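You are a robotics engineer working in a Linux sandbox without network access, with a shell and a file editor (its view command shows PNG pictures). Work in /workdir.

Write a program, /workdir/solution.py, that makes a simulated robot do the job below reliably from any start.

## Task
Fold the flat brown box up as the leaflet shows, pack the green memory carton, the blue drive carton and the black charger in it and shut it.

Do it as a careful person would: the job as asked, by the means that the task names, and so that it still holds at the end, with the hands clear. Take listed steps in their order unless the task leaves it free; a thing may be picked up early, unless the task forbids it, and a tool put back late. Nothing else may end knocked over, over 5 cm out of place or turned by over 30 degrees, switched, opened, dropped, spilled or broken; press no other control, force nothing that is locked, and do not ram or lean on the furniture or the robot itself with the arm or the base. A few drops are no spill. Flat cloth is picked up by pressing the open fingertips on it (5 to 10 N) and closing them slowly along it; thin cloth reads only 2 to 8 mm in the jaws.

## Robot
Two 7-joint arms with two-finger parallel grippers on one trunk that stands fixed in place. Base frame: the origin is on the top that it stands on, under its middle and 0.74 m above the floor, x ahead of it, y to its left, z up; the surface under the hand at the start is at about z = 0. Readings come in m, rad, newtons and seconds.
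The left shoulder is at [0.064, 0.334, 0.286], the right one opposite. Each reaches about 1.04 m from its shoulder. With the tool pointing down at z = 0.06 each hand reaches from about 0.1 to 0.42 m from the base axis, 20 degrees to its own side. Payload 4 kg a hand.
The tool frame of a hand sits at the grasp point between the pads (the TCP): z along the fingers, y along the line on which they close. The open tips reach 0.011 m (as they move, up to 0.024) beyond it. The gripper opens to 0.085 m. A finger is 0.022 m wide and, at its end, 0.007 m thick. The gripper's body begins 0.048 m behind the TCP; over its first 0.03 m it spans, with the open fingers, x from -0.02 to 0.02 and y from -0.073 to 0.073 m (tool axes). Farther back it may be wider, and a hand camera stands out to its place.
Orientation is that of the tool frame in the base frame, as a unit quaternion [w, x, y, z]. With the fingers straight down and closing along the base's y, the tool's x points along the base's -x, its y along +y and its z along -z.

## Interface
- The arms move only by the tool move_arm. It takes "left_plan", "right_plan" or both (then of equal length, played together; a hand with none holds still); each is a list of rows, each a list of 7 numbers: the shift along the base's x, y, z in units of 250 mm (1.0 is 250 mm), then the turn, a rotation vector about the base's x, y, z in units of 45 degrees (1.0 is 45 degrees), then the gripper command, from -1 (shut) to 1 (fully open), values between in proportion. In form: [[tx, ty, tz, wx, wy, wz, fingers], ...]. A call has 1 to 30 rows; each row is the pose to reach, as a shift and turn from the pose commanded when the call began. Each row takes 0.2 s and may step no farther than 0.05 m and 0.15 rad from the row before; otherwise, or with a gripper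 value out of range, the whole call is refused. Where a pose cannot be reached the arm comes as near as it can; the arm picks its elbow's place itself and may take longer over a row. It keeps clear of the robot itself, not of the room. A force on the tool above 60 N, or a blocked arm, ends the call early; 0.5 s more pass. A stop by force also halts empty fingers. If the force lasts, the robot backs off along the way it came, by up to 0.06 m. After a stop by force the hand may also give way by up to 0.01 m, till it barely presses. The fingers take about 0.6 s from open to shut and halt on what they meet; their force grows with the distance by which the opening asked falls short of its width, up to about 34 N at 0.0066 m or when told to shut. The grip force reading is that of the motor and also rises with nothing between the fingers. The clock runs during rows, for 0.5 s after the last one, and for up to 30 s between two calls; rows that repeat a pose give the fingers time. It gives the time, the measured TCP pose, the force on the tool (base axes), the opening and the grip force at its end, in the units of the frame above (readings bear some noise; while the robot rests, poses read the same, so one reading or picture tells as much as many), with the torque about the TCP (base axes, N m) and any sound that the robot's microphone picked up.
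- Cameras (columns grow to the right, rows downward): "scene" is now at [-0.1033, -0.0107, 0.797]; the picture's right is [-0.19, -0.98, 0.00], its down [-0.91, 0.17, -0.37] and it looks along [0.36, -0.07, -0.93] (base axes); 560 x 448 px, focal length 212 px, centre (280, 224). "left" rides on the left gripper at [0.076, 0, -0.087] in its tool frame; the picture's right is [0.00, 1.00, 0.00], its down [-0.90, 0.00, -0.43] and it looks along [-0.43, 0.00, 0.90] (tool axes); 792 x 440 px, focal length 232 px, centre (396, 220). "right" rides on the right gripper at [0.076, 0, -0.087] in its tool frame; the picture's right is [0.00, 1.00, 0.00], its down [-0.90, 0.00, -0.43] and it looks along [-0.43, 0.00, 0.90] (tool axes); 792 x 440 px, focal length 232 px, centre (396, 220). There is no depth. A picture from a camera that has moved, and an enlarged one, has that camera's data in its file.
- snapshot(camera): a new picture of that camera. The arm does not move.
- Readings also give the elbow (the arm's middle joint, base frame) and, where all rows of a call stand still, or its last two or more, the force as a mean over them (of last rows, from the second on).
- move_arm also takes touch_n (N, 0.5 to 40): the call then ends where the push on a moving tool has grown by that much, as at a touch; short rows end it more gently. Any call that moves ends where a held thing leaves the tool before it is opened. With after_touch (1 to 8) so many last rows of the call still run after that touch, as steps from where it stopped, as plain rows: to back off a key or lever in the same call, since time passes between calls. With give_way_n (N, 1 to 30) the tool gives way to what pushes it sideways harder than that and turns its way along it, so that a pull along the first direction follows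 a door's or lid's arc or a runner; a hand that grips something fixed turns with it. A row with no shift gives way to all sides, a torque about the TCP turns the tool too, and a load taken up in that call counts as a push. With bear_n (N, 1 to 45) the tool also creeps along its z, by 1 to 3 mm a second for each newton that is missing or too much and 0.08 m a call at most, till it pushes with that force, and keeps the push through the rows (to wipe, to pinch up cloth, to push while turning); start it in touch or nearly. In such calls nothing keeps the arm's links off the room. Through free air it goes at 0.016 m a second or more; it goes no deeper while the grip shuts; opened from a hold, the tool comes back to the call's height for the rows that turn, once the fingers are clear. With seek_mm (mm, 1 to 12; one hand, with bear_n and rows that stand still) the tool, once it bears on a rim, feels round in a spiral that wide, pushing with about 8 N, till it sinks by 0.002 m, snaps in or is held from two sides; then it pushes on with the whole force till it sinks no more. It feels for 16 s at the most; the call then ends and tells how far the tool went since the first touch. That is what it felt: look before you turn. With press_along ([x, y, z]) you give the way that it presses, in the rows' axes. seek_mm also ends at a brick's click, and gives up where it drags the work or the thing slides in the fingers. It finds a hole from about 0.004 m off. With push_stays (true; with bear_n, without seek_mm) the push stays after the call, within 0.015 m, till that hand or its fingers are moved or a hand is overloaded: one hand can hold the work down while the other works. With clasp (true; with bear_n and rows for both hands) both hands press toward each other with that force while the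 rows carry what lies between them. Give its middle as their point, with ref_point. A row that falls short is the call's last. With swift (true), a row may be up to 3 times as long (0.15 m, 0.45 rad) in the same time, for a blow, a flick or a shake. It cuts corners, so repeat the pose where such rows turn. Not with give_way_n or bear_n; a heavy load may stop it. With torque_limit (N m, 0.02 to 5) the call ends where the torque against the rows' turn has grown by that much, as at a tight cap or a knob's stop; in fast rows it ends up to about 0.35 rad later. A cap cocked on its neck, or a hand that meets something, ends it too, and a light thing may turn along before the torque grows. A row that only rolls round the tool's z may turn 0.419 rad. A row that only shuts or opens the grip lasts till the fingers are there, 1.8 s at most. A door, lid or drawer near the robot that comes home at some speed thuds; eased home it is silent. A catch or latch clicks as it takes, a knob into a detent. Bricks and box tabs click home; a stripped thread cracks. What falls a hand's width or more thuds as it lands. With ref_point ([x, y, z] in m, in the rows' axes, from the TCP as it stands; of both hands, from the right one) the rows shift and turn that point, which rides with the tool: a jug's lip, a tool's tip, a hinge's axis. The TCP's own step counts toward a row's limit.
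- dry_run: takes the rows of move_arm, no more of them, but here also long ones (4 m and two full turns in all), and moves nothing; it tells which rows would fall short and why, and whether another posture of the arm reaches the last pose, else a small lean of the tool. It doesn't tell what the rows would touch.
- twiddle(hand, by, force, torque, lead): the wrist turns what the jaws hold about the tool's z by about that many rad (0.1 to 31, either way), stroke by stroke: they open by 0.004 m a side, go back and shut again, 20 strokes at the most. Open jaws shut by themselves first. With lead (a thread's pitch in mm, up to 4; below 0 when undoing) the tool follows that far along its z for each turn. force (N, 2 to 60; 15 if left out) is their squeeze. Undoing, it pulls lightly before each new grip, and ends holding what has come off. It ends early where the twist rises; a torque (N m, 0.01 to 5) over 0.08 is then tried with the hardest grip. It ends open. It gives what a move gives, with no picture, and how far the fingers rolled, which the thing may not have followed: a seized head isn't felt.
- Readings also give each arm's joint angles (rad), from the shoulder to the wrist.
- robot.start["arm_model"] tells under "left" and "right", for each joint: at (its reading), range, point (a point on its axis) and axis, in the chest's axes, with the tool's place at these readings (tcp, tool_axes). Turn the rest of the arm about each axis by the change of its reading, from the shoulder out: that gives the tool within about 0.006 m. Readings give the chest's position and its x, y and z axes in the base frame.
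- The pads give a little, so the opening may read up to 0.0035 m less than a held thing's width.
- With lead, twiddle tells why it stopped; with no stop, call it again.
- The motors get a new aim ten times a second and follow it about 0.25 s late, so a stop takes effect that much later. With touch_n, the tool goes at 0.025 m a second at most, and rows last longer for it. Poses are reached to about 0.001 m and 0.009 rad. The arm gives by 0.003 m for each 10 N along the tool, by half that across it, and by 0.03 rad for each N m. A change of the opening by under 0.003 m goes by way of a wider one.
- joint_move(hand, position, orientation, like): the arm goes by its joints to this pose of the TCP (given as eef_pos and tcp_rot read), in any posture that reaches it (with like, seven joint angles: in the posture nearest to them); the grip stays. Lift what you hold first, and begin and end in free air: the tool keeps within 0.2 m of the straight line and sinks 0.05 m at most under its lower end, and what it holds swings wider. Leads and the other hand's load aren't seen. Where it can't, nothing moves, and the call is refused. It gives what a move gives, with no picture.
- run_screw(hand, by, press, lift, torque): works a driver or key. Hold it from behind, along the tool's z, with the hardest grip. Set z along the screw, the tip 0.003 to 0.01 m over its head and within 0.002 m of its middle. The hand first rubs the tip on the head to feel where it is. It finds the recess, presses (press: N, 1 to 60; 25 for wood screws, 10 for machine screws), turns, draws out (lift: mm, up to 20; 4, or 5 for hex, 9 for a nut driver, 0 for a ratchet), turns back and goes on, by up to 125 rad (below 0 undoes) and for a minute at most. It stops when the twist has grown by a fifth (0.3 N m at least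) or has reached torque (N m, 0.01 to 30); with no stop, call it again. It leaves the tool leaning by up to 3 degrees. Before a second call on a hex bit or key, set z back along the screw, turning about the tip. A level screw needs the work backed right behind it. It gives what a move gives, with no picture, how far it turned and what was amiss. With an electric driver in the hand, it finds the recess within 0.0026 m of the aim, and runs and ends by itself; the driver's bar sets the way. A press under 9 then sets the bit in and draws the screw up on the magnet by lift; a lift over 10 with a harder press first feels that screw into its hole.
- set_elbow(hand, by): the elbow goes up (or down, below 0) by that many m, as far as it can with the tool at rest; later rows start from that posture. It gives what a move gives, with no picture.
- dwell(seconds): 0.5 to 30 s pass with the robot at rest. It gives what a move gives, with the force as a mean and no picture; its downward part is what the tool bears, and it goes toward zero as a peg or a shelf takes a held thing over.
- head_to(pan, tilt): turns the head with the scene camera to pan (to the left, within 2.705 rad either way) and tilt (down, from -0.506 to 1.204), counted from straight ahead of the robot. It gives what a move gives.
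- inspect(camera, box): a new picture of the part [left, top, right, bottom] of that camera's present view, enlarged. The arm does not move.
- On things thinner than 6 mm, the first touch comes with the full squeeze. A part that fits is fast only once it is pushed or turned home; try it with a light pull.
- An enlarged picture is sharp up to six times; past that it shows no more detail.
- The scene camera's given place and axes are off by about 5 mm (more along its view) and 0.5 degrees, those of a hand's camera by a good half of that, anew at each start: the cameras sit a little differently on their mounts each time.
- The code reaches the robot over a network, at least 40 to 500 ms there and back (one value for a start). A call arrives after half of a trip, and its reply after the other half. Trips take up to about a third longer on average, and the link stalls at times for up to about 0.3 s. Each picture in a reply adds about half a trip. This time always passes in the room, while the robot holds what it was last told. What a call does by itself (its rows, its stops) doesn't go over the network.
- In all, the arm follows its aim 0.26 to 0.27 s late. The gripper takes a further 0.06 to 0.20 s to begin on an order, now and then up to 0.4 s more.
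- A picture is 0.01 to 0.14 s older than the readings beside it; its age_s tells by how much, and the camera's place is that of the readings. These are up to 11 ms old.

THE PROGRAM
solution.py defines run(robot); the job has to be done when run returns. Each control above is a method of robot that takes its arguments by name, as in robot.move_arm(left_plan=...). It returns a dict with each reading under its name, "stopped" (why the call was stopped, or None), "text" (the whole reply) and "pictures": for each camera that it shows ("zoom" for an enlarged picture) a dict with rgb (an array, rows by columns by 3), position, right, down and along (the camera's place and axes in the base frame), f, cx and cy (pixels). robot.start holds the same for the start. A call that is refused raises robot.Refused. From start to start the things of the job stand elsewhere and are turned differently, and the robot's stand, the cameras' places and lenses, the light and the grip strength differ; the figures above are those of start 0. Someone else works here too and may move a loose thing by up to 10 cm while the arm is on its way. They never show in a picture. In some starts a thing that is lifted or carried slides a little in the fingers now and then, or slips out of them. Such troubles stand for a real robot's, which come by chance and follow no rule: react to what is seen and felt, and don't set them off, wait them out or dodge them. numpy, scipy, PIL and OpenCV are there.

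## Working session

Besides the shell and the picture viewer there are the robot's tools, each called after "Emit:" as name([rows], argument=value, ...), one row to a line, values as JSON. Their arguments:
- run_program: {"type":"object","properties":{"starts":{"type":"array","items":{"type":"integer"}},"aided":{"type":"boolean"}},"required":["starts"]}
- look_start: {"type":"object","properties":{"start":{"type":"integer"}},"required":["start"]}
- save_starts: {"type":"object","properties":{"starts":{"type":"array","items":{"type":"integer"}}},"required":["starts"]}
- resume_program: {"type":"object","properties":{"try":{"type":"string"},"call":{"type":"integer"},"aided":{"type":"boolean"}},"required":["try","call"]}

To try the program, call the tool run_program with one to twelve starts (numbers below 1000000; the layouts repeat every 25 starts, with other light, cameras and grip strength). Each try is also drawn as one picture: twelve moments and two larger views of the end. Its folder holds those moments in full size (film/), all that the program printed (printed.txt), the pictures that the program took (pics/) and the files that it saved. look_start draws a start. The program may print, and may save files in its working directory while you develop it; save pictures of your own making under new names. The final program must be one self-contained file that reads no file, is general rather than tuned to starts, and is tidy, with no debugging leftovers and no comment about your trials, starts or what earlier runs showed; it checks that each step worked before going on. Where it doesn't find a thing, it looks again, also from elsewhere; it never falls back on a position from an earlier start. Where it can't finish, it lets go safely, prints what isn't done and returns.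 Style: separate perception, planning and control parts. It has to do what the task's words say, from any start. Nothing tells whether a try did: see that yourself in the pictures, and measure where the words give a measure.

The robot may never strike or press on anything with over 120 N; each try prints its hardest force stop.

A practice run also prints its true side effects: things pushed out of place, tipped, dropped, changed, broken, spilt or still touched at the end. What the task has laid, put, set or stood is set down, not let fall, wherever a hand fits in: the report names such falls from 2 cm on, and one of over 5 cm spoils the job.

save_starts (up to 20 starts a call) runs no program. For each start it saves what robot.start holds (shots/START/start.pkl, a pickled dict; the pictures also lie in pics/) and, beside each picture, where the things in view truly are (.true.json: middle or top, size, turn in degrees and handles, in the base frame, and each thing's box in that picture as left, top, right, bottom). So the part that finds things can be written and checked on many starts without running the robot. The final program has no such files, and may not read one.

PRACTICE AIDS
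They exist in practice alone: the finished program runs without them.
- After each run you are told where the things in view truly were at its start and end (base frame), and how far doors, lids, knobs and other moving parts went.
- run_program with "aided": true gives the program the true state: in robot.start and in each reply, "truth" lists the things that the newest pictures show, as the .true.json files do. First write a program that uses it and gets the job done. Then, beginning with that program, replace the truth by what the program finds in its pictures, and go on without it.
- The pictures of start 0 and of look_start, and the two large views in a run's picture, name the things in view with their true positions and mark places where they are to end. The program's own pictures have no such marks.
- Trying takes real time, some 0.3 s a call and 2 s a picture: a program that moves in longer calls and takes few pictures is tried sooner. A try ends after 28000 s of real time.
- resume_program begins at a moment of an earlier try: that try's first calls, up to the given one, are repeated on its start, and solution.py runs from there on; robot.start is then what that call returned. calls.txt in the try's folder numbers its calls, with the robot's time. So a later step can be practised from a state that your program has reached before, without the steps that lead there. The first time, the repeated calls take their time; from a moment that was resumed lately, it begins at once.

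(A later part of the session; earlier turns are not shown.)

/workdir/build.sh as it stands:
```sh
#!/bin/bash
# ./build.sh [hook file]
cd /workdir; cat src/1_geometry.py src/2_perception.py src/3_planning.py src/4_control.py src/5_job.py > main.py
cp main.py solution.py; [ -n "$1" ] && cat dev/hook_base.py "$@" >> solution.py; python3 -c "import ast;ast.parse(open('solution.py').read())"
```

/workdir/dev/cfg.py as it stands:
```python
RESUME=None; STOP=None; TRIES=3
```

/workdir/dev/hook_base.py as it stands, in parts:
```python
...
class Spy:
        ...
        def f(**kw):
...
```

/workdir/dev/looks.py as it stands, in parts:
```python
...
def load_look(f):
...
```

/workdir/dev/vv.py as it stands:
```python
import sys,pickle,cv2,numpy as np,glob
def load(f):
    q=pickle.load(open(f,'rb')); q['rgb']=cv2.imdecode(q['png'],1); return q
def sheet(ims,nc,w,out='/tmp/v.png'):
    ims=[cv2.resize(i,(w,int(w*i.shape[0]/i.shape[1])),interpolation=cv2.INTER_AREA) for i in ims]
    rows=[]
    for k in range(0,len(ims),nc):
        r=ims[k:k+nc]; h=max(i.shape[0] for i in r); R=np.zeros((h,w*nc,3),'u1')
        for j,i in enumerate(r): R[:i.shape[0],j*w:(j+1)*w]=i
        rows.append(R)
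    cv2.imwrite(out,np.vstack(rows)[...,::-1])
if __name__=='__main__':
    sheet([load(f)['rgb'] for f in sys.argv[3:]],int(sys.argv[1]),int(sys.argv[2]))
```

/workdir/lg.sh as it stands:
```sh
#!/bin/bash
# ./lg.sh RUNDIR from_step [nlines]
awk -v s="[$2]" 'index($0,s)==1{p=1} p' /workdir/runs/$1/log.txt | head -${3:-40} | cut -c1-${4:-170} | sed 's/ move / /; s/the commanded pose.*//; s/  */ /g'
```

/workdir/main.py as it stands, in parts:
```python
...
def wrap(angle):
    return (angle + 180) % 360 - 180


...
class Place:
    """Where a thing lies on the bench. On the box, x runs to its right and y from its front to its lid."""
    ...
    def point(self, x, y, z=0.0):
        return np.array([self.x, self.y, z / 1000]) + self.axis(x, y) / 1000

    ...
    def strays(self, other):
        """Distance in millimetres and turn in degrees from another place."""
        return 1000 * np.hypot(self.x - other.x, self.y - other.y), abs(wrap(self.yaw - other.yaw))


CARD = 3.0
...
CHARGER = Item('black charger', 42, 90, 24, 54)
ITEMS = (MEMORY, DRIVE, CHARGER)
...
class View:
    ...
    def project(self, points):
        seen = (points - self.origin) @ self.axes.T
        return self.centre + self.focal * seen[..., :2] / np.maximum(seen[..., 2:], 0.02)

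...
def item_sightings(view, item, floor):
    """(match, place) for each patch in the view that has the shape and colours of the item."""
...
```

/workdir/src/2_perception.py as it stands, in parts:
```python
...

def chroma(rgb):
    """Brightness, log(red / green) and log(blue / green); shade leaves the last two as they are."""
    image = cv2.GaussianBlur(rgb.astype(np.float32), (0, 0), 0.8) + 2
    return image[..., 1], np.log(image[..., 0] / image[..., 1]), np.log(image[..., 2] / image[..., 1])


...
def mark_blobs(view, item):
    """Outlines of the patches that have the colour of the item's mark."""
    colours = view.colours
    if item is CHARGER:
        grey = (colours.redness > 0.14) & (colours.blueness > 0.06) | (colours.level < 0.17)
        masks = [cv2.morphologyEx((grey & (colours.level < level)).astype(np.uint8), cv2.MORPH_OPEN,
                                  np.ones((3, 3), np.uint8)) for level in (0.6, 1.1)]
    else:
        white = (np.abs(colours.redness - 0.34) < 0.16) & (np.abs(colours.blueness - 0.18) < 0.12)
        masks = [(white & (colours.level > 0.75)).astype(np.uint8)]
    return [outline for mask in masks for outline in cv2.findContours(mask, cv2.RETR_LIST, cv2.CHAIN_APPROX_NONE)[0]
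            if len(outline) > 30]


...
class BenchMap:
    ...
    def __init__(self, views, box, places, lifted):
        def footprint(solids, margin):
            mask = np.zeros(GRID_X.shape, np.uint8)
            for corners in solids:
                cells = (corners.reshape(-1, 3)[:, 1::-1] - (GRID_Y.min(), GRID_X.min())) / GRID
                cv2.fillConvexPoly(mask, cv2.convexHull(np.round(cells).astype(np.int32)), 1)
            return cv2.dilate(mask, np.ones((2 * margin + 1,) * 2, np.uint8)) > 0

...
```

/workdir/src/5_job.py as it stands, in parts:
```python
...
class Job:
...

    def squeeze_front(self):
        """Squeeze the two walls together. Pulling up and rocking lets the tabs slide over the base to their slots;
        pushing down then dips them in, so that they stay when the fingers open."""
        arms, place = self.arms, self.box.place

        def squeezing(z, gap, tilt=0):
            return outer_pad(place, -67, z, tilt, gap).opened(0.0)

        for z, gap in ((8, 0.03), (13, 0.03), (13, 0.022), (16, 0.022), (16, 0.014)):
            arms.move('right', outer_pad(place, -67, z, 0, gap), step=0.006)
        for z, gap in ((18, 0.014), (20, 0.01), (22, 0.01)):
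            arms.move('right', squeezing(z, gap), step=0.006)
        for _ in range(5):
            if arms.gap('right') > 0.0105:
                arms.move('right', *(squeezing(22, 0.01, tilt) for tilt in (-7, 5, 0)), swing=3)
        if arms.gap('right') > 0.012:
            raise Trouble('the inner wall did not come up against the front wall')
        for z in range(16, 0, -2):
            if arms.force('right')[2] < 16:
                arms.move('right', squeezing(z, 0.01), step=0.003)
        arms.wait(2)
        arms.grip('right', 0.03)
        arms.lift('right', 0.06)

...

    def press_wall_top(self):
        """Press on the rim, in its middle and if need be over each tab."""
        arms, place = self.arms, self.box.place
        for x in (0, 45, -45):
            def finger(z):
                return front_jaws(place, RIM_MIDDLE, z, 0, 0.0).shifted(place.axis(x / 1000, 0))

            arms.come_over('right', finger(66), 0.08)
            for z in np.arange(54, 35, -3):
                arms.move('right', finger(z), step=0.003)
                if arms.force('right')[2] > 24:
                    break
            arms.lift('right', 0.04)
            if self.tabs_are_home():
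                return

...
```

```bash
cd /workdir && for s in 3 20 104 105 106 108 109; do echo "=== $s"; ./lg.sh 062_start$s 10 130 220 | grep "squeeze\|press_wall" | sed 's/| \[.*\] -\?[0-9.]* / /; s/squeeze_front/sq/; s/press_wall_top/pw/; s/stopped in.*comman/LT/; s/ [lr][sf]e\?=[0-9]*//g; s/[lr]\[[0-9]*,-\?[0-9]*,/[/' | awk 'NR>5' | head -22 | cut -c5-110; done
```

```text
=== 3
sq:1720 [39] F[2,-8,-3] g9.0  <90.1 70.6 109.6 tab -59.9,2.9> ff35
sq:1720 [40] F[1,-2,-7] g9.0  <89.9 70.8 109.4 tab -59.9,2.9> ff35
sq:1720 [40] F[0,-2,-12] g9.0  <89.9 70.7 109.4 tab -59.8,3.0> ff35
sq:1728 [39] F[-3,-5,6] g9.0  <89.9 71.1 109.1 tab -59.8,2.9> ff35
sq:1728 [39] F[-2,-5,9] g9.0  <90.0 71.4 108.8 tab -59.8,2.9> ff35
sq:1728 [39] F[-3,-4,13] g9.0  <90.0 71.7 108.5 tab -59.8,2.8> ff35
sq:1728 [39] F[-4,-6,18] g9.0  <90.0 72.0 108.2 tab -59.8,2.8> ff35
dwel sq:1729 [28] F[-2,4,34] g0.2 r[247,-105,39] F[-2,-6,18] g9.0  <90.0 72.8 107.4 tab -59.8,2.7> ff35
sq:1730 [39] F[1,-1,-1] g29.9  <89.6 74.7 104.1 tab -58.6,2.5> ff0
sq:1731 [93] F[0,-1,0] g29.9  <89.6 75.3 103.5 tab -58.6,2.5> ff0
pw:1743 [89] F[0,0,0] g0.0  <89.6 75.6 103.2 tab -58.6,2.4> ff28
pw:1745 [77] F[0,0,0] g0.0  <89.6 75.8 103.0 tab -58.6,2.4> ff28
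pw:1745 [75] F[1,3,4] g0.0  <89.5 76.6 102.2 tab -58.5,2.3> ff27
pw:1745 [74] F[-2,0,14] g0.0 click, click  <89.5 80.9 98.1 tab -58.6,1.8> ff27
pw:1745 [74] F[-1,0,18] g0.0  <89.5 80.9 98.1 tab -58.6,1.8> ff27
pw:1745 [74] F[-3,0,26] g0.0  <89.6 83.4 95.6 tab -58.5,1.5> ff26
pw:1748 [104] F[0,-1,0] g0.0  <89.4 83.8 95.2 tab -58.5,1.5> ff28
=== 20
sq:1718 [38] F[0,-4,-6] g21.2  <88.5 89.3 72.3 tab -44.8,3.6> ff20
sq:1720 [39] F[1,-3,-8] g19.5  <88.5 84.6 79.6 tab -46.8,3.5> ff16
sq:1720 [40] F[2,-2,-8] g14.4  bw=2 <89.0 72.9 98.9 tab -53.1,3.4> ff21
sq:1720 [42] F[3,0,-9] g11.1  <89.7 70.0 107.0 tab -57.3,3.1> ff14
sq:1723 [43] F[2,2,-11] g9.7  <89.9 71.1 109.0 tab -59.8,2.9> ff20
sq:1728 [39] F[0,6,-5] g9.1  <90.2 72.6 107.6 tab -59.8,2.7> ff19
sq:1728 [39] F[0,7,0] g9.1  <90.3 72.7 107.5 tab -59.8,2.7> ff19
sq:1728 [39] F[0,6,7] g9.1  <90.3 73.0 107.3 tab -59.8,2.6> ff19
sq:1728 [39] F[-1,7,14] g9.6  <90.3 73.2 107.1 tab -59.8,2.6> ff19
sq:1728 [39] F[2,9,17] g9.3  <90.4 73.4 106.8 tab -59.7,2.6> ff20
dwel sq:1729 [39] F[1,8,15] g9.6 r[279,7,28] F[-2,-3,33] g0.0  <90.4 74.2 106.1 tab -59.8,2.5> ff19
sq:1730 [39] F[0,0,-1] g30.6  <89.5 76.2 102.6 tab -58.5,2.4> ff0
sq:1731 [92] F[1,0,0] g30.6  <89.5 76.6 102.2 tab -58.5,2.3> ff0
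pw:1743 [89] F[0,1,0] g0.0  <89.5 76.8 102.0 tab -58.5,2.3> ff19
pw:1745 [77] F[-1,0,0] g0.0  <89.5 77.0 101.9 tab -58.6,2.3> ff18
pw:1745 [75] F[-1,-2,2] g0.0  <89.5 77.5 101.4 tab -58.6,2.2> ff14
pw:1745 [74] F[-2,-1,10] g0.0 click, click  <89.4 80.8 98.2 tab -58.6,1.8> ff13
pw:1745 [74] F[-2,0,17] g0.0  <89.5 80.8 98.1 tab -58.5,1.8> ff13
pw:1745 [74] F[-2,0,24] g0.0  <89.5 84.0 95.0 tab -58.5,1.4> ff13
pw:1745 [73] F[-5,-1,32] g0.0  <89.6 89.9 89.2 tab -58.6,0.7> ff13
pw:1748 [104] F[0,0,-1] g0.0  <89.3 90.2 88.9 tab -58.6,0.7> ff18
=== 104
sq:1718 [38] F[-1,2,-3] g19.1  <88.5 84.4 79.8 tab -46.8,3.6> ff22
sq:1720 [40] F[0,-3,-4] g13.6  <89.5 71.2 101.8 tab -54.1,3.3> ff20
sq:1720 [41] F[1,-2,-7] g11.1  <89.9 69.6 108.8 tab -58.5,3.1> ff25
sq:1720 [42] F[1,-2,-9] g9.3  <90.0 70.0 110.1 tab -59.8,3.0> ff27
sq:1728 [40] F[1,-5,4] g9.3  <90.0 70.6 109.5 tab -59.8,3.0> ff27
sq:1728 [40] F[1,-5,7] g9.3  <90.0 70.9 109.2 tab -59.8,2.9> ff27
sq:1728 [40] F[2,-6,12] g9.3  <90.0 71.2 109.0 tab -59.8,2.9> ff27
sq:1728 [40] F[0,-6,17] g9.3  <90.0 71.4 108.8 tab -59.8,2.9> ff27
dwel sq:1729 [28] F[-1,2,34] g0.0 r[248,-105,40] F[0,-7,16] g9.3  <90.1 72.0 108.2 tab -59.8,2.8> ff27
sq:1730 [40] F[0,0,0] g30.3  <89.6 74.5 104.3 tab -58.6,2.6> ff0
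sq:1731 [94] F[0,0,-1] g30.3  <89.6 75.3 103.5 tab -58.6,2.5> ff0
pw:1743 [88] F[0,0,0] g0.0  <89.6 75.7 103.2 tab -58.6,2.4> ff19
pw:1745 [77] F[-1,1,1] g0.0  <89.5 75.9 102.9 tab -58.6,2.4> ff20
pw:1745 [75] F[0,1,3] g0.0  <89.5 78.4 100.5 tab -58.6,2.1> ff17
pw:1745 [74] F[-1,2,11] g0.0 click, click  <89.4 80.7 98.3 tab -58.6,1.8> ff17
pw:1745 [74] F[-2,-1,19] g0.0  <89.8 81.3 97.7 tab -58.6,1.7> ff17
pw:1745 [74] F[-2,-2,26] g0.0  <90.6 85.6 93.4 tab -58.5,1.1> ff17
pw:1748 [105] F[0,0,1] g0.0  <89.3 86.9 92.2 tab -58.6,1.1> ff20
=== 105
sq:1720 [40] F[0,11,0] g9.6  <90.5 69.3 110.8 tab -59.8,3.1> ff24
sq:1720 [41] F[-1,5,-4] g9.6  <90.1 69.3 110.7 tab -59.8,3.1> ff24
sq:1720 [42] F[0,6,-3] g9.6  <90.0 69.3 110.8 tab -59.8,3.1> ff23
sq:1728 [40] F[-2,7,-1] g9.6  <90.5 69.6 110.5 tab -59.8,3.0> ff24
sq:1728 [40] F[-2,6,8] g9.6  <90.4 69.7 110.4 tab -59.8,3.0> ff24
sq:1728 [40] F[-2,7,11] g9.6  <90.4 69.8 110.3 tab -59.8,3.0> ff24
sq:1728 [40] F[-3,9,18] g9.6  <90.5 69.9 110.2 tab -59.8,3.0> ff24
dwel sq:1729 [40] F[-2,9,18] g9.6 r[280,1,28] F[0,-5,34] g0.0  <90.5 70.1 110.0 tab -59.8,3.0> ff23
sq:1730 [40] F[-1,0,0] g30.4  <89.8 70.6 108.0 tab -58.6,3.0> ff0
sq:1731 [95] F[1,0,0] g30.4  <89.8 70.7 107.9 tab -58.6,3.0> ff0
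pw:1743 [89] F[-1,0,0] g0.1  <89.8 70.8 107.8 tab -58.6,3.0> ff23
pw:1745 [77] F[-1,0,0] g0.1  <89.7 71.0 107.7 tab -58.6,3.0> ff23
pw:1745 [75] F[-1,-1,3] g0.1  <89.7 72.9 105.8 tab -58.6,2.7> ff21
pw:1745 [75] F[-2,0,10] g0.1  <89.5 79.2 99.7 tab -58.5,2.0> ff20
pw:1745 [74] F[-2,0,18] g0.1 click, click  <89.5 80.9 98.1 tab -58.6,1.8> ff21
pw:1745 [74] F[-2,1,24] g0.1  <89.5 81.5 97.5 tab -58.6,1.7> ff21
pw:1748 [104] F[-1,-1,0] g0.1  <89.4 81.5 97.5 tab -58.6,1.7> ff23
=== 106
sq:1720 [42] F[3,0,3] g20.9  <88.6 96.0 62.6 tab -42.5,3.6> ff20
sq:1720 [43] F[3,3,-2] g20.9  <88.6 94.7 64.4 tab -42.9,3.6> ff20
sq:1720 [43] F[2,4,-5] g20.5  <88.6 93.7 65.8 tab -43.2,3.6> ff20
sq:1723 [45] F[3,0,-2] g15.4  <88.7 77.5 90.9 tab -50.2,3.4> ff17
sq:1723 [46] F[1,-4,0] g10.4  <89.9 69.7 108.0 tab -57.9,3.1> ff18
sq:1728 [46] F[3,-7,18] g10.4  <90.0 69.5 108.3 tab -58.0,3.1> ff18
dwel sq:1729 [28] F[-2,4,33] g0.0 r[253,-103,46] F[2,-5,19] g10.4  <90.1 69.4 108.6 tab -58.1,3.1> ff18
sq:1730 [46] F[0,0,0] g29.4  <89.7 69.7 108.6 tab -58.4,3.1> ff0
sq:1731 [100] F[1,0,0] g29.4  <89.7 69.7 108.5 tab -58.3,3.1> ff0
pw:1743 [88] F[0,0,0] g0.0  <89.7 69.7 108.5 tab -58.3,3.1> ff18
pw:1745 [77] F[0,0,0] g0.0  <89.7 69.7 108.4 tab -58.2,3.1> ff18
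pw:1745 [76] F[-2,0,4] g0.0  <89.7 69.8 108.3 tab -58.2,3.1> ff18
pw:1745 [76] F[-2,-1,12] g0.0  <89.7 69.8 108.3 tab -58.2,3.1> ff18
pw:1745 [76] F[-2,-2,19] g0.0  <89.7 69.9 108.2 tab -58.2,3.1> ff12
pw:1745 [75] F[-2,-3,27] g0.0  <89.7 69.9 108.1 tab -58.1,3.1> ff12
pw:1748 [106] F[-1,0,0] g0.0  <89.7 69.9 108.1 tab -58.1,3.1> ff18
pw:1743 [89] F[0,0,0] g0.0  <89.7 69.9 108.1 tab -58.1,3.1> ff18
pw:1745 [77] F[0,0,1] g0.0  <89.7 69.9 108.0 tab -58.0,3.1> ff18
pw:1745 [75] F[-1,1,4] g0.0  <89.7 69.9 107.9 tab -58.0,3.1> ff13
pw:1745 [75] F[-2,1,12] g0.0  <89.7 70.0 107.8 tab -58.0,3.1> ff12
pw:1745 [75] F[0,-1,16] g0.0  <89.7 70.0 107.7 tab -57.9,3.1> ff12
pw:1745 [75] F[-2,-2,25] g0.0  <89.7 70.1 107.6 tab -57.9,3.1> ff12
=== 108
sq:1718 [38] F[1,2,0] g14.2 LT  <89.8 76.7 102.2 tab -58.6,2.3> ff1
sq:1718 [39] F[0,5,-2] g14.5  <89.5 78.5 100.5 tab -58.6,2.1> ff2
sq:1720 [39] F[2,9,-2] g9.5 click, click  <90.4 79.5 101.0 tab -59.8,1.8> ff42
sq:1720 [41] F[1,4,-7] g9.5  <89.6 79.5 101.0 tab -59.8,1.9> ff43
sq:1720 [42] F[1,3,-8] g9.5  <89.6 79.4 101.1 tab -59.8,2.0> ff43
sq:1728 [38] F[-2,5,0] g9.3  <90.0 79.5 101.1 tab -59.9,1.9> ff43
sq:1728 [38] F[-2,5,4] g9.3  <90.0 79.5 101.1 tab -59.9,1.9> ff43
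sq:1728 [38] F[0,5,4] g9.3  <90.0 79.5 101.1 tab -59.9,1.9> ff43
sq:1728 [38] F[0,7,14] g9.3  <90.0 79.5 101.1 tab -59.9,1.9> ff43
sq:1728 [38] F[0,8,22] g9.3  <90.2 79.5 101.0 tab -59.8,1.9> ff43
dwel sq:1729 [38] F[-2,8,19] g9.3 r[282,1,28] F[-2,-6,34] g0.1  <90.3 79.5 101.0 tab -59.8,1.9> ff43
sq:1730 [38] F[0,0,-1] g30.1  <89.4 79.7 99.2 tab -58.5,2.0> ff0
sq:1731 [92] F[0,1,0] g30.1  <89.4 79.7 99.2 tab -58.5,2.0> ff0
pw:1743 [89] F[0,0,-1] g0.1  <89.4 79.7 99.2 tab -58.5,2.0> ff33
pw:1745 [77] F[0,1,0] g0.1  <89.4 79.7 99.2 tab -58.5,2.0> ff33
pw:1745 [75] F[1,0,2] g0.1  <89.4 79.7 99.2 tab -58.5,2.0> ff33
pw:1745 [74] F[-1,2,8] g0.1  <89.5 79.7 99.2 tab -58.5,1.9> ff33
pw:1745 [74] F[-1,1,16] g0.1  <89.6 81.5 97.5 tab -58.6,1.7> ff33
pw:1745 [74] F[-3,0,21] g0.1  <89.6 83.1 95.9 tab -58.5,1.5> ff33
pw:1745 [73] F[-3,0,30] g0.1  <89.7 88.2 90.9 tab -58.6,0.9> ff33
pw:1748 [103] F[0,0,0] g0.1  <89.3 89.1 90.0 tab -58.6,0.8> ff33
=== 109
sq:1720 [42] F[0,-4,-4] g9.3  <90.4 70.6 109.5 tab -59.8,2.9> ff38
sq:1720 [43] F[3,-2,-7] g9.3  <90.0 70.9 109.3 tab -59.9,2.9> ff38
sq:1720 [44] F[3,0,-10] g9.3  <89.9 70.6 109.5 tab -59.8,3.0> ff38
sq:1728 [42] F[-1,-4,2] g9.3  <90.2 70.8 109.4 tab -59.9,2.9> ff38
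sq:1728 [42] F[1,-5,3] g9.3  <90.3 71.0 109.2 tab -59.8,2.9> ff38
sq:1728 [42] F[2,-1,11] g9.3  <90.2 71.3 108.9 tab -59.8,2.9> ff37
sq:1728 [42] F[-2,-4,15] g9.3  <90.3 71.6 108.6 tab -59.8,2.8> ff38
sq:1728 [42] F[0,-5,22] g9.3  <90.3 71.8 108.5 tab -59.9,2.8> ff38
dwel sq:1729 [28] F[-2,3,35] g0.3 r[250,-103,42] F[1,-6,21] g9.3  <90.3 72.4 107.9 tab -59.9,2.7> ff38
sq:1730 [42] F[-1,1,0] g29.9  <89.6 75.1 103.7 tab -58.6,2.5> ff0
sq:1731 [94] F[0,0,0] g29.9  <89.5 75.9 102.9 tab -58.6,2.4> ff0
pw:1743 [88] F[0,1,0] g0.0  <89.5 76.3 102.6 tab -58.6,2.4> ff33
pw:1745 [77] F[-1,-1,0] g0.0  <89.5 76.5 102.3 tab -58.5,2.3> ff33
pw:1745 [75] F[0,1,3] g0.0  <89.5 78.3 100.6 tab -58.6,2.1> ff34
pw:1745 [74] F[-1,-1,11] g0.0 click, click  <89.5 81.4 97.6 tab -58.6,1.7> ff33
pw:1745 [74] F[-2,0,19] g0.0  <90.0 81.7 97.3 tab -58.6,1.6> ff33
pw:1745 [74] F[-3,0,26] g0.0  <90.1 85.1 94.0 tab -58.6,1.2> ff33
pw:1748 [104] F[0,1,-1] g0.0  <89.3 86.2 92.9 tab -58.6,1.2> ff32
```

```bash
cd /workdir && python3 dev/vv.py 3 600 runs/062_start20/v/042[0-2].pkl runs/062_start104/v/040[3-5].pkl; ./lg.sh 062_start102 2 90 150 | sed 's/| \[.*\] -\?[0-9.]* / /' | tail -42
```

```text
31 take:1460 r[194,-67,53] F[0,0,0] g62.5  
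32 take:1461 r[195,-67,27] F[0,0,0] g62.5  
33 take:1463 r[195,-67,27] F[0,0,0] g39.7  
34 set_down:1470 r[292,-397,68] F[0,0,0] g39.7  
35 set_down:1473 r[293,-397,27] F[0,0,1] g39.7 stopped in row 10 (right hand): the force on the tool changed by as mu  
36 set_down:1476 r[293,-397,27] F[0,1,0] g49.6  
37 set_down:1477 r[291,-397,87] F[0,0,0] g49.6  
38 look:1353 r[360,-270,210] F[0,0,0] g0.0  
 #41 look (181,151,92.8) err 0.3,-1.4,-0.2
42 take:1454 l[42,-127,86] F[0,1,-1] g72.3  
44 let_go:1423 l[42,-127,86] F[0,-1,-1] g85.2  
45 let_go:1424 l[41,-127,138] F[0,0,0] g85.2  
46 let_go:1429 l[360,267,210] F[1,1,0] g0.0  
 #49 look (181,151,92.8) err 0.3,-1.4,-0.2
50 take:1454 l[-43,-104,88] F[1,0,0] g71.8  
52 take:1460 l[-50,-106,52] F[0,0,0] g58.0  
53 take:1461 l[-49,-108,25] F[0,0,0] g58.0  
54 take:1463 l[-49,-108,25] F[1,0,0] g35.5  
55 set_down:1470 l[-4,-78,69] F[-6,-6,-1] g35.5  
56 set_down:1470 l[-5,-78,69] F[-7,-6,-2] g35.5  
57 set_down:1470 l[-45,-105,66] F[0,-1,0] g35.5  
58 set_down:1473 l[-45,-106,30] F[0,1,0] g35.5 stopped in row 10 (left hand): the force on the tool changed by as muc  
59 set_down:1476 l[-45,-106,30] F[0,0,0] g45.6  
60 set_down:1477 l[-45,-106,90] F[-1,0,-1] g45.6  
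61 let_go:1423 l[-45,-106,90] F[0,1,0] g61.5  
62 let_go:1424 l[-45,-106,141] F[-1,1,0] g61.5  
63 let_go:1429 l[359,271,208] F[1,0,0] g0.0  
 #66 look (181,151,92.8) err 0.3,-1.4,-0.2
67 take:1454 l[-44,-106,88] F[0,0,0] g71.8  
69 take:1460 l[-46,-108,54] F[0,0,0] g58.3  
70 take:1461 l[-46,-108,28] F[0,0,1] g57.9  
71 take:1463 l[-46,-108,28] F[0,0,1] g35.9  
72 set_down:1470 l[9,-78,72] F[-11,-15,0] g35.9  
73 set_down:1470 l[10,-76,72] F[-12,-14,0] g35.9  
74 set_down:1470 l[-41,-94,62] F[0,0,-1] g35.5  
75 set_down:1470 l[-44,-107,70] F[0,0,-1] g35.5  
76 set_down:1473 l[-45,-107,39] F[0,0,0] g35.5 stopped in row 8 (left hand): the force on the tool changed by as much  
77 set_down:1476 l[-45,-107,39] F[1,-1,1] g45.9  
78 set_down:1477 l[-45,-108,101] F[0,1,0] g45.9  
79 let_go:1423 l[-45,-108,101] F[1,0,1] g61.7  
80 let_go:1424 l[-43,-111,150] F[-1,0,0] g61.7  
81 let_go:1429 l[359,272,209] F[0,0,0] g0.0  
```

View /tmp/v.png

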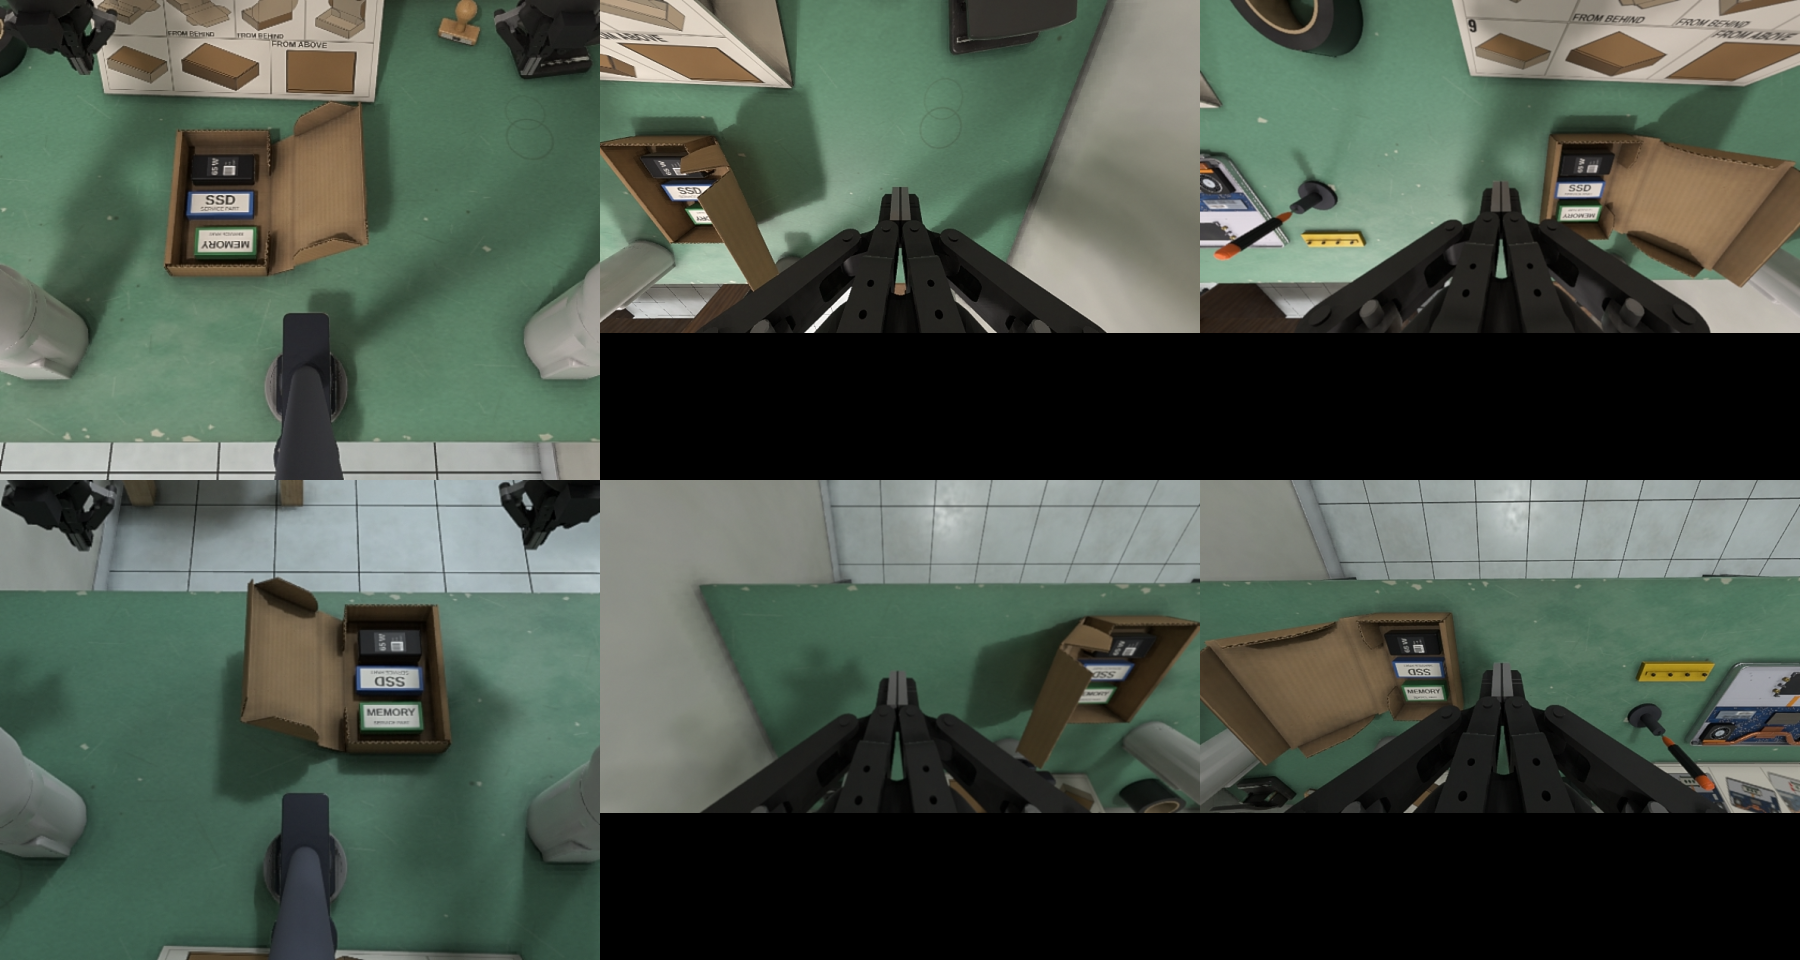

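```bash
cd /workdir && f() { sed 's/| \[.*\] -\?[0-9.]* / /; s/stopped in row/ROW/; s/the force on the tool.*much\?/touch/; s/the held thing left.*comma[a-z]*/LT/'; }; ./lg.sh 062_start3 4 30 170 | f | grep "wedge\|fold_panel\|look " | grep -v dwel | head -12; ./lg.sh 062_start3 12 30 170 | f | grep "wedge\|fold_panel\|look " | grep -v dwel | head -10; echo; ./lg.sh 062_start20 16 22 170 | f; echo; for s in 062_start106; do grep -B3 -A9 "set_down.*left the tool" runs/$s/log.txt | cut -c1-170 | f | sed 's/  */ /g'; done
```

```text
96 wedge:1581 r[241,-167,27] F[0,-1,1] g0.3  
97 wedge:1582 r[242,-166,25] F[0,0,0] g0.3  
99 wedge:1586 r[240,-158,25] F[1,-13,4] g0.3  
101 fold_panel:1606 r[241,-85,53] F[0,0,0] g0.3  ls=23
103 fold_panel:1608 r[243,-139,59] F[0,0,0] g0.3  
104 fold_panel:1609 r[243,-139,119] F[1,0,0] g0.3  
105 fold_panel:1610 l[238,60,73] F[0,1,0] g0.0  
 #109 look (238,-1,90.0) err 0.9,-0.0,0.0 ls 23/23
 #112 look (238,-1,90.0) err 1.0,-0.0,0.0 ls 23/23
118 wedge:1581 r[241,-167,42] F[1,0,0] g0.3  
119 wedge:1582 r[242,-166,34] F[0,0,1] g0.3  
121 wedge:1586 r[242,-154,34] F[2,-10,4] g0.3  ls=25
316 wedge:1581 r[403,68,29] F[0,0,0] g0.0  
317 wedge:1582 r[404,68,24] F[-1,-1,3] g0.0  
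319 wedge:1586 r[395,68,24] F[7,0,2] g0.0  
321 wedge:1586 r[395,68,24] F[8,0,2] g0.0  
323 wedge:1586 r[395,68,24] F[7,1,1] g0.0  
325 fold_panel:1606 r[335,68,37] F[0,0,-1] g0.0  rlw=3
327 fold_panel:1608 r[381,68,47] F[0,-1,0] g0.0  
328 fold_panel:1609 r[380,69,109] F[-1,0,0] g0.0  
329 fold_panel:1610 l[212,85,74] F[1,0,-1] g0.2  
 #333 look (252,-119,0.1) rlw 2/3 tilt 40

[16] #360 t722 r656 pack the green memory carton
361 take:1454 l[277,436,94] F[1,0,0] g76.0  
363 take:1460 l[278,434,52] F[0,0,1] g62.0  
364 take:1461 l[277,434,27] F[0,0,0] g62.0  
365 take:1463 l[277,434,27] F[0,1,0] g0.0  
366 let_go:1424 l[283,437,77] F[1,0,0] g0.0  
367 let_go:1429 l[359,273,209] F[0,0,0] g0.0  
 #370 look (252,-116,-0.0) err 0.1,-0.1,-0.0 bw 39/43 l 5/-0
371 take:1454 l[329,463,92] F[0,0,1] g75.7  
373 take:1460 l[325,460,53] F[1,1,0] g61.6  
374 take:1461 l[325,460,29] F[0,1,0] g61.6  
375 take:1463 l[325,460,29] F[1,-1,0] g39.7  
376 set_down:1470 l[194,109,95] F[0,0,0] g39.7  
377 set_down:1473 l[200,112,36] F[0,0,0] g39.7 ROW 14 (left hand): touch  
378 set_down:1476 l[199,112,37] F[0,-1,0] g49.6  
379 set_down:1477 l[197,113,97] F[0,0,0] g49.6  
380 look:1353 l[362,270,208] F[0,-1,0] g0.0  
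 #383 look (252,-116,-0.0) err -0.1,-0.1,-0.0 bw 39/43 l 5/-0
384 dwel l[362,270,208] F[-1,0,1] g0.0 r[360,-270,207] F[0,0,0] g0.0  
[17] #384 t791 r736 pack the blue drive carton
385 take:1454 l[362,372,90] F[1,0,0] g71.6  
387 take:1460 l[361,375,53] F[0,0,1] g57.7  

31 move take:1460 l[230,184,61] F[0,0,0] g64.3 
32 move take:1461 l[230,183,28] F[0,1,0] g64.3 
33 move take:1463 l[230,183,28] F[0,0,1] g42.1 
34 move set_down:1470 l[304,309,68] F[0,-1,-2] g0.0 ROW 8 (left hand): LT 
35 move let_go:1424 l[310,308,118] F[-1,1,-1] g0.0 
36 move let_go:1429 l[362,270,209] F[0,0,-1] g0.0 
 #39 look (219,-14,75.8) err 0.5,-0.3,-0.2
40 move take:1454 l[280,260,88] F[0,0,0] g78.3 
42 move take:1460 l[275,260,60] F[0,0,0] g64.5 
43 move take:1461 l[276,260,28] F[1,0,0] g64.5 
44 move take:1463 l[276,260,29] F[0,0,0] g41.9 
45 move set_down:1470 l[302,309,70] F[0,1,-2] g41.9 
46 move set_down:1473 l[303,307,29] F[0,0,0] g41.9 ROW 10 (left hand): touch 
--
454 move take:1460 l[303,308,59] F[0,-1,0] g64.7 
455 move take:1461 l[303,307,36] F[0,0,0] g64.7 
456 move take:1463 l[303,307,36] F[0,0,-1] g42.8 
457 move set_down:1470 l[302,118,202] F[0,1,0] g0.2 ROW 12 (left hand): LT thud 
458 move let_go:1429 l[361,272,211] F[1,0,0] g0.2 
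 #461 look (251,-119,-0.3) err -0.6,0.5,-0.3 wt 127/84 iw 59/95 bw 37/40 l 3/-0
462 move take:1454 l[298,233,96] F[1,-1,0] g78.1 
464 move take:1460 l[299,233,60] F[0,-1,1] g64.7 
465 move take:1461 l[298,232,36] F[0,0,0] g64.7 
466 move take:1463 l[298,232,36] F[0,1,0] g41.9 
467 move set_down:1470 l[306,-118,201] F[1,-1,-2] g41.9 
468 move set_down:1473 l[306,-120,53] F[-1,1,-2] g41.9 
469 move set_down:1473 l[306,-120,39] F[0,-1,0] g41.9 ROW 4 (left hand): touch 
```

```bash
cd /workdir && cat /tmp/t1.py | head -50; cat dev/looks.py; ls shots | tr '\n' ' '
```

```text
import sys; sys.path.insert(0,'/workdir'); sys.path.insert(0,'/workdir/dev')
from main import *
import pickle,json,glob,time
for s in range(25):
    r=pickle.load(open(f'shots/{s}/start.pkl','rb')); T={t['name']:t for f in glob.glob(f'shots/{s}/pics/*.true.json') for t in json.load(open(f))['things']}
    V=[]
    for c,p in r['pictures'].items():
        try: V.append(plain_view(c,p,bench_colour([p])))
        except Trouble: pass
    v=[x for x in V if x.camera=='scene'][0]; t0=time.time(); b=find_blank(v); t=T['flat brown box']
    o=[]
    for it in ITEMS:
        for w in V:
            for m,pl in item_sightings(w,it,0):
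                tt=T.get(it.name); o.append('%s/%s %.2f %s'%(it.name[:3],w.camera[0],m,'?' if not tt else '%.0f,%.0f'%(1000*np.hypot(pl.x-tt['centre'][0],pl.y-tt['centre'][1]),wrap(2*(pl.yaw-tt['yaw']))/2)))
    print(s,'%.0f %.0f'%b.place.strays(Place(*t['centre'][:2],t['yaw'])),np.round(bench_ends(v),2),'%.1fs'%(time.time()-t0),*o,sep=' | ')
import sys; sys.path.insert(0,'/workdir'); sys.path.insert(0,'/workdir/dev')
from main import *
import vv,glob,pickle,os,time
def load_look(f):
    st,free,T=pickle.load(open(f,'rb')); n=int(os.path.basename(f)[:4]); d=os.path.dirname(f)
    C=Cameras.__new__(Cameras); C.bench,C.errors=st['cam']; V=[]; P=[]
    for k in (n-2,n-1,n):
        p=vv.load('%s/%04d.pkl'%(d,k)); cam=p['camera']
        if st['mir']: p=Mirror.reflect_picture(Mirror,p); cam=OTHER.get(cam,cam)
        V.append(C.view(cam,p)); P.append(p)
    mir=st['mir']; t=T.get('flat brown box'); tb=None
    if t:
        sw=lambda n: n.replace('left','#').replace('right','left').replace('#','right') if mir else n
        tb=Box(Place(t['centre'][0],-t['centre'][1] if mir else t['centre'][1],180-t['yaw'] if mir else t['yaw']),{sw(n):v['now'] for n,v in T.items() if 'now' in v and sw(n) in PANELS})
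    return V,P,Box(Place(*st['box'][:3]),*st['box'][3:]),free,tb,T,st
def draw(V,P,box):
    out=[]
    for v,p in zip(V,P):
        im=np.ascontiguousarray((255*(p['rgb']/255)**.7).astype('u1'))
        for s in box.slabs().values(): cv2.polylines(im,[np.round(v.project(s[1])*16).astype('i4')],True,(255,0,255),1,cv2.LINE_AA,4)
        out.append(im)
    return out
if __name__=='__main__':
    ims=[]
    for f in sys.argv[1:]:
        V,P,b,*_=load_look(f); ims+=draw(V,P,b)
    vv.sheet(ims,3,600)
0 1 10 11 12 13 14 15 16 17 18 19 2 20 21 22 23 24 3 4 5 6 7 8 9 
```

```bash
cd /workdir && cat > /tmp/b.py <<'E'
import sys; sys.path.insert(0,'/workdir/dev')
from looks import *
ims=[]
for run in sys.argv[1:]:
    fs=[f for f in sorted(glob.glob(f'runs/{run}/v/*.look')) if 'charger' in pickle.load(open(f[:-5]+'.pkl','rb'))['step']]
    V,P,b,free,tb,T,st=load_look(fs[-1]); v=V[0]; c=v.colours
    u=v.project(b.place.point(0,0,20)[None])[0].astype(int); sl=np.s_[u[1]-75:u[1]+75,u[0]-60:u[0]+60]
    g=lambda a,lo,hi: np.repeat(np.clip((a[sl]-lo)/(hi-lo)*255,0,255).astype('u1')[...,None],3,2)
    row=np.hstack([(255*(P[0]['rgb'][sl]/255)**.6).astype('u1'),g(c.level,0,1),g(c.redness,0,.8),g(c.blueness,-.15,.3),g(c.blueness-0.4*c.redness,-.3,.15)])
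    ims.append(cv2.resize(row,None,fx=1.6,fy=1.6)); print(run,P[0]['rgb'].shape,[(w.camera,[round(s[0],2) for s in item_sightings(w,CHARGER,CARD)]) for w in V])
cv2.imwrite('/tmp/v.png',np.vstack(ims)[...,::-1])
E
python3 /tmp/b.py 062_start20 062_start104 062_start105 062_start108
```

```text
062_start20 (448, 560, 3) [('scene', [0.85, 0.85]), ('left', [0.78, 0.78]), ('right', [])]
062_start104 (448, 560, 3) [('scene', []), ('left', [0.84, 0.86]), ('right', [0.93, 0.82])]
062_start105 (448, 560, 3) [('scene', [0.82, 0.8]), ('left', []), ('right', [0.94, 0.94])]
062_start108 (448, 560, 3) [('scene', [0.96, 0.96]), ('left', []), ('right', [0.81, 0.81])]
```

View /tmp/v.png

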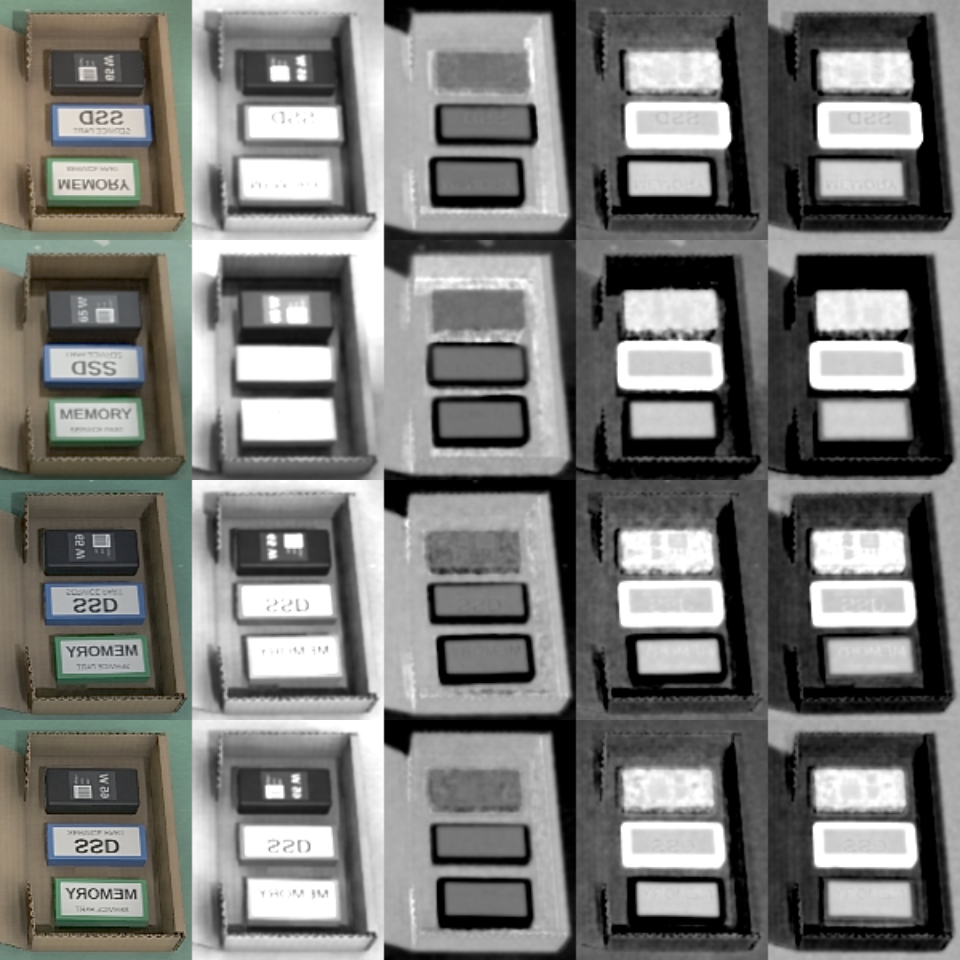

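```bash
cd /workdir && python3 - <<'E'
p='src/2_perception.py'; s=open(p).read()
a=s.index("        grey = (colours.redness > 0.14)"); b=s.index("    else:\n        white")
s=s[:a]+'''        grey = (colours.redness > 0.14) & (colours.blueness > 0.06)
        masks = [cv2.morphologyEx((shade & (colours.level < level)).astype(np.uint8), cv2.MORPH_OPEN, square(3))
                 for shade in (grey, grey | (colours.level < 0.17)) for level in (0.6, 1.1)]
'''+s[b:]
s=s.replace('''def chroma(rgb):''','''def square(size):
    return np.ones((size, size), np.uint8)


def chroma(rgb):''')
import re
s=s.replace("np.ones((2 * margin + 1,) * 2, np.uint8)","square(2 * margin + 1)")
s=re.sub(r"np\.ones\(\((\d+), \1\), np\.uint8\)",r"square(\1)",s)
open(p,'w').write(s)
E
./build.sh dev/hook_job.py; cat > /tmp/c.py <<'E'
import sys; sys.path.insert(0,'/workdir/dev')
from looks import *
# item errors in all looks during packing
for f in sorted(glob.glob('runs/06[02]_start*/v/*.look')):
    step=pickle.load(open(f[:-5]+'.pkl','rb'))['step']
    if 'charger' not in step: continue
    V,P,b,free,tb,T,st=load_look(f); o=[]
    for it in ITEMS:
        t=T[it.name]; sg=-1 if st['mir'] else 1; tp=Place(t['centre'][0],sg*t['centre'][1],sg*t['yaw'])
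        for w in V:
            ss=item_sightings(w,it,CARD)
            if ss:
                m,pl=max(ss,key=lambda x:x[0]); o.append('%s/%s %.2f %.0f,%.0f'%(it.name[:3],w.camera[0],m,pl.strays(tp)[0],wrap(2*(pl.yaw-tp.yaw))/2))
    print(f[5:-5],*o,sep=' | ')
E
python3 /tmp/c.py
```

```text
060_start1/v/0462 | gre/s 0.97 1,0 | gre/r 0.96 1,-1 | blu/s 0.84 3,-0 | blu/r 0.88 1,2 | bla/s 0.97 2,0 | bla/l 0.82 15,16 | bla/r 0.91 9,-1
060_start7/v/0418 | gre/s 0.93 2,-0 | gre/r 0.97 1,0 | blu/s 0.83 4,-1 | blu/r 0.91 0,0 | bla/s 0.88 2,-1 | bla/r 0.96 3,0
062_start104/v/0405 | gre/s 0.98 1,-0 | gre/r 0.96 1,2 | blu/s 0.90 1,-0 | blu/l 0.84 2,-0 | blu/r 0.89 1,-0 | bla/s 0.91 1,0 | bla/l 0.84 12,14 | bla/r 0.90 5,-1
062_start104/v/0408 | gre/s 0.97 2,0 | gre/r 0.96 1,2 | blu/s 0.90 1,0 | blu/l 0.86 2,-2 | blu/r 0.87 2,1 | bla/s 0.92 1,-0 | bla/l 0.86 12,14 | bla/r 0.94 5,-1
062_start105/v/0418 | gre/s 0.93 2,1 | gre/l 0.97 5,-0 | gre/r 0.98 1,-1 | blu/s 0.88 1,-0 | blu/l 0.91 4,1 | blu/r 0.97 1,0 | bla/s 0.82 4,3 | bla/r 0.94 2,0
062_start106/v/0461 | gre/s 0.94 1,-2 | gre/r 0.96 1,-1 | blu/s 0.88 0,-1 | blu/l 0.83 3,-1 | blu/r 0.89 0,2 | bla/s 0.86 3,5 | bla/l 0.90 2,1
062_start106/v/0475 | gre/s 0.94 1,-2 | gre/r 0.96 0,-0 | blu/s 0.91 2,-0 | blu/l 0.82 2,1 | blu/r 0.91 0,-0 | bla/s 0.91 0,-2 | bla/l 0.85 14,17 | bla/r 0.91 6,-0
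062_start108/v/0423 | gre/s 0.96 1,-0 | gre/r 0.98 1,1 | blu/s 0.85 1,-0 | blu/r 0.91 2,2 | bla/s 0.97 3,-1 | bla/r 0.87 6,-0
062_start109/v/0394 | gre/s 0.95 1,0 | gre/r 0.96 1,-0 | blu/s 0.85 2,-3 | blu/r 0.88 1,2 | bla/s 0.94 4,1 | bla/l 0.87 4,1
062_start109/v/0412 | gre/s 0.95 1,0 | gre/r 0.98 1,-0 | blu/s 0.91 1,0 | blu/r 0.88 1,1 | bla/l 0.87 6,-3
062_start20/v/0408 | gre/s 0.97 1,0 | gre/r 0.98 0,0 | blu/s 0.84 3,-1 | blu/r 0.90 1,2 | bla/s 0.88 4,2
062_start20/v/0422 | gre/s 0.97 1,0 | gre/r 0.96 0,-1 | blu/s 0.85 3,-1 | blu/r 0.90 1,2 | bla/s 0.94 4,-1 | bla/l 0.82 14,15 | bla/r 0.91 9,-3
062_start20/v/0425 | gre/s 0.97 1,0 | gre/r 0.98 1,1 | blu/s 0.84 3,-1 | blu/r 0.90 1,2 | bla/s 0.94 3,0 | bla/l 0.79 12,13 | bla/r 0.90 9,-3
062_start3/v/0457 | gre/s 0.98 1,1 | gre/l 0.98 1,0 | gre/r 0.92 3,2 | blu/s 0.94 1,0 | blu/l 0.85 2,0 | blu/r 0.94 1,-1 | bla/s 0.93 3,-1 | bla/r 0.93 4,-1
```

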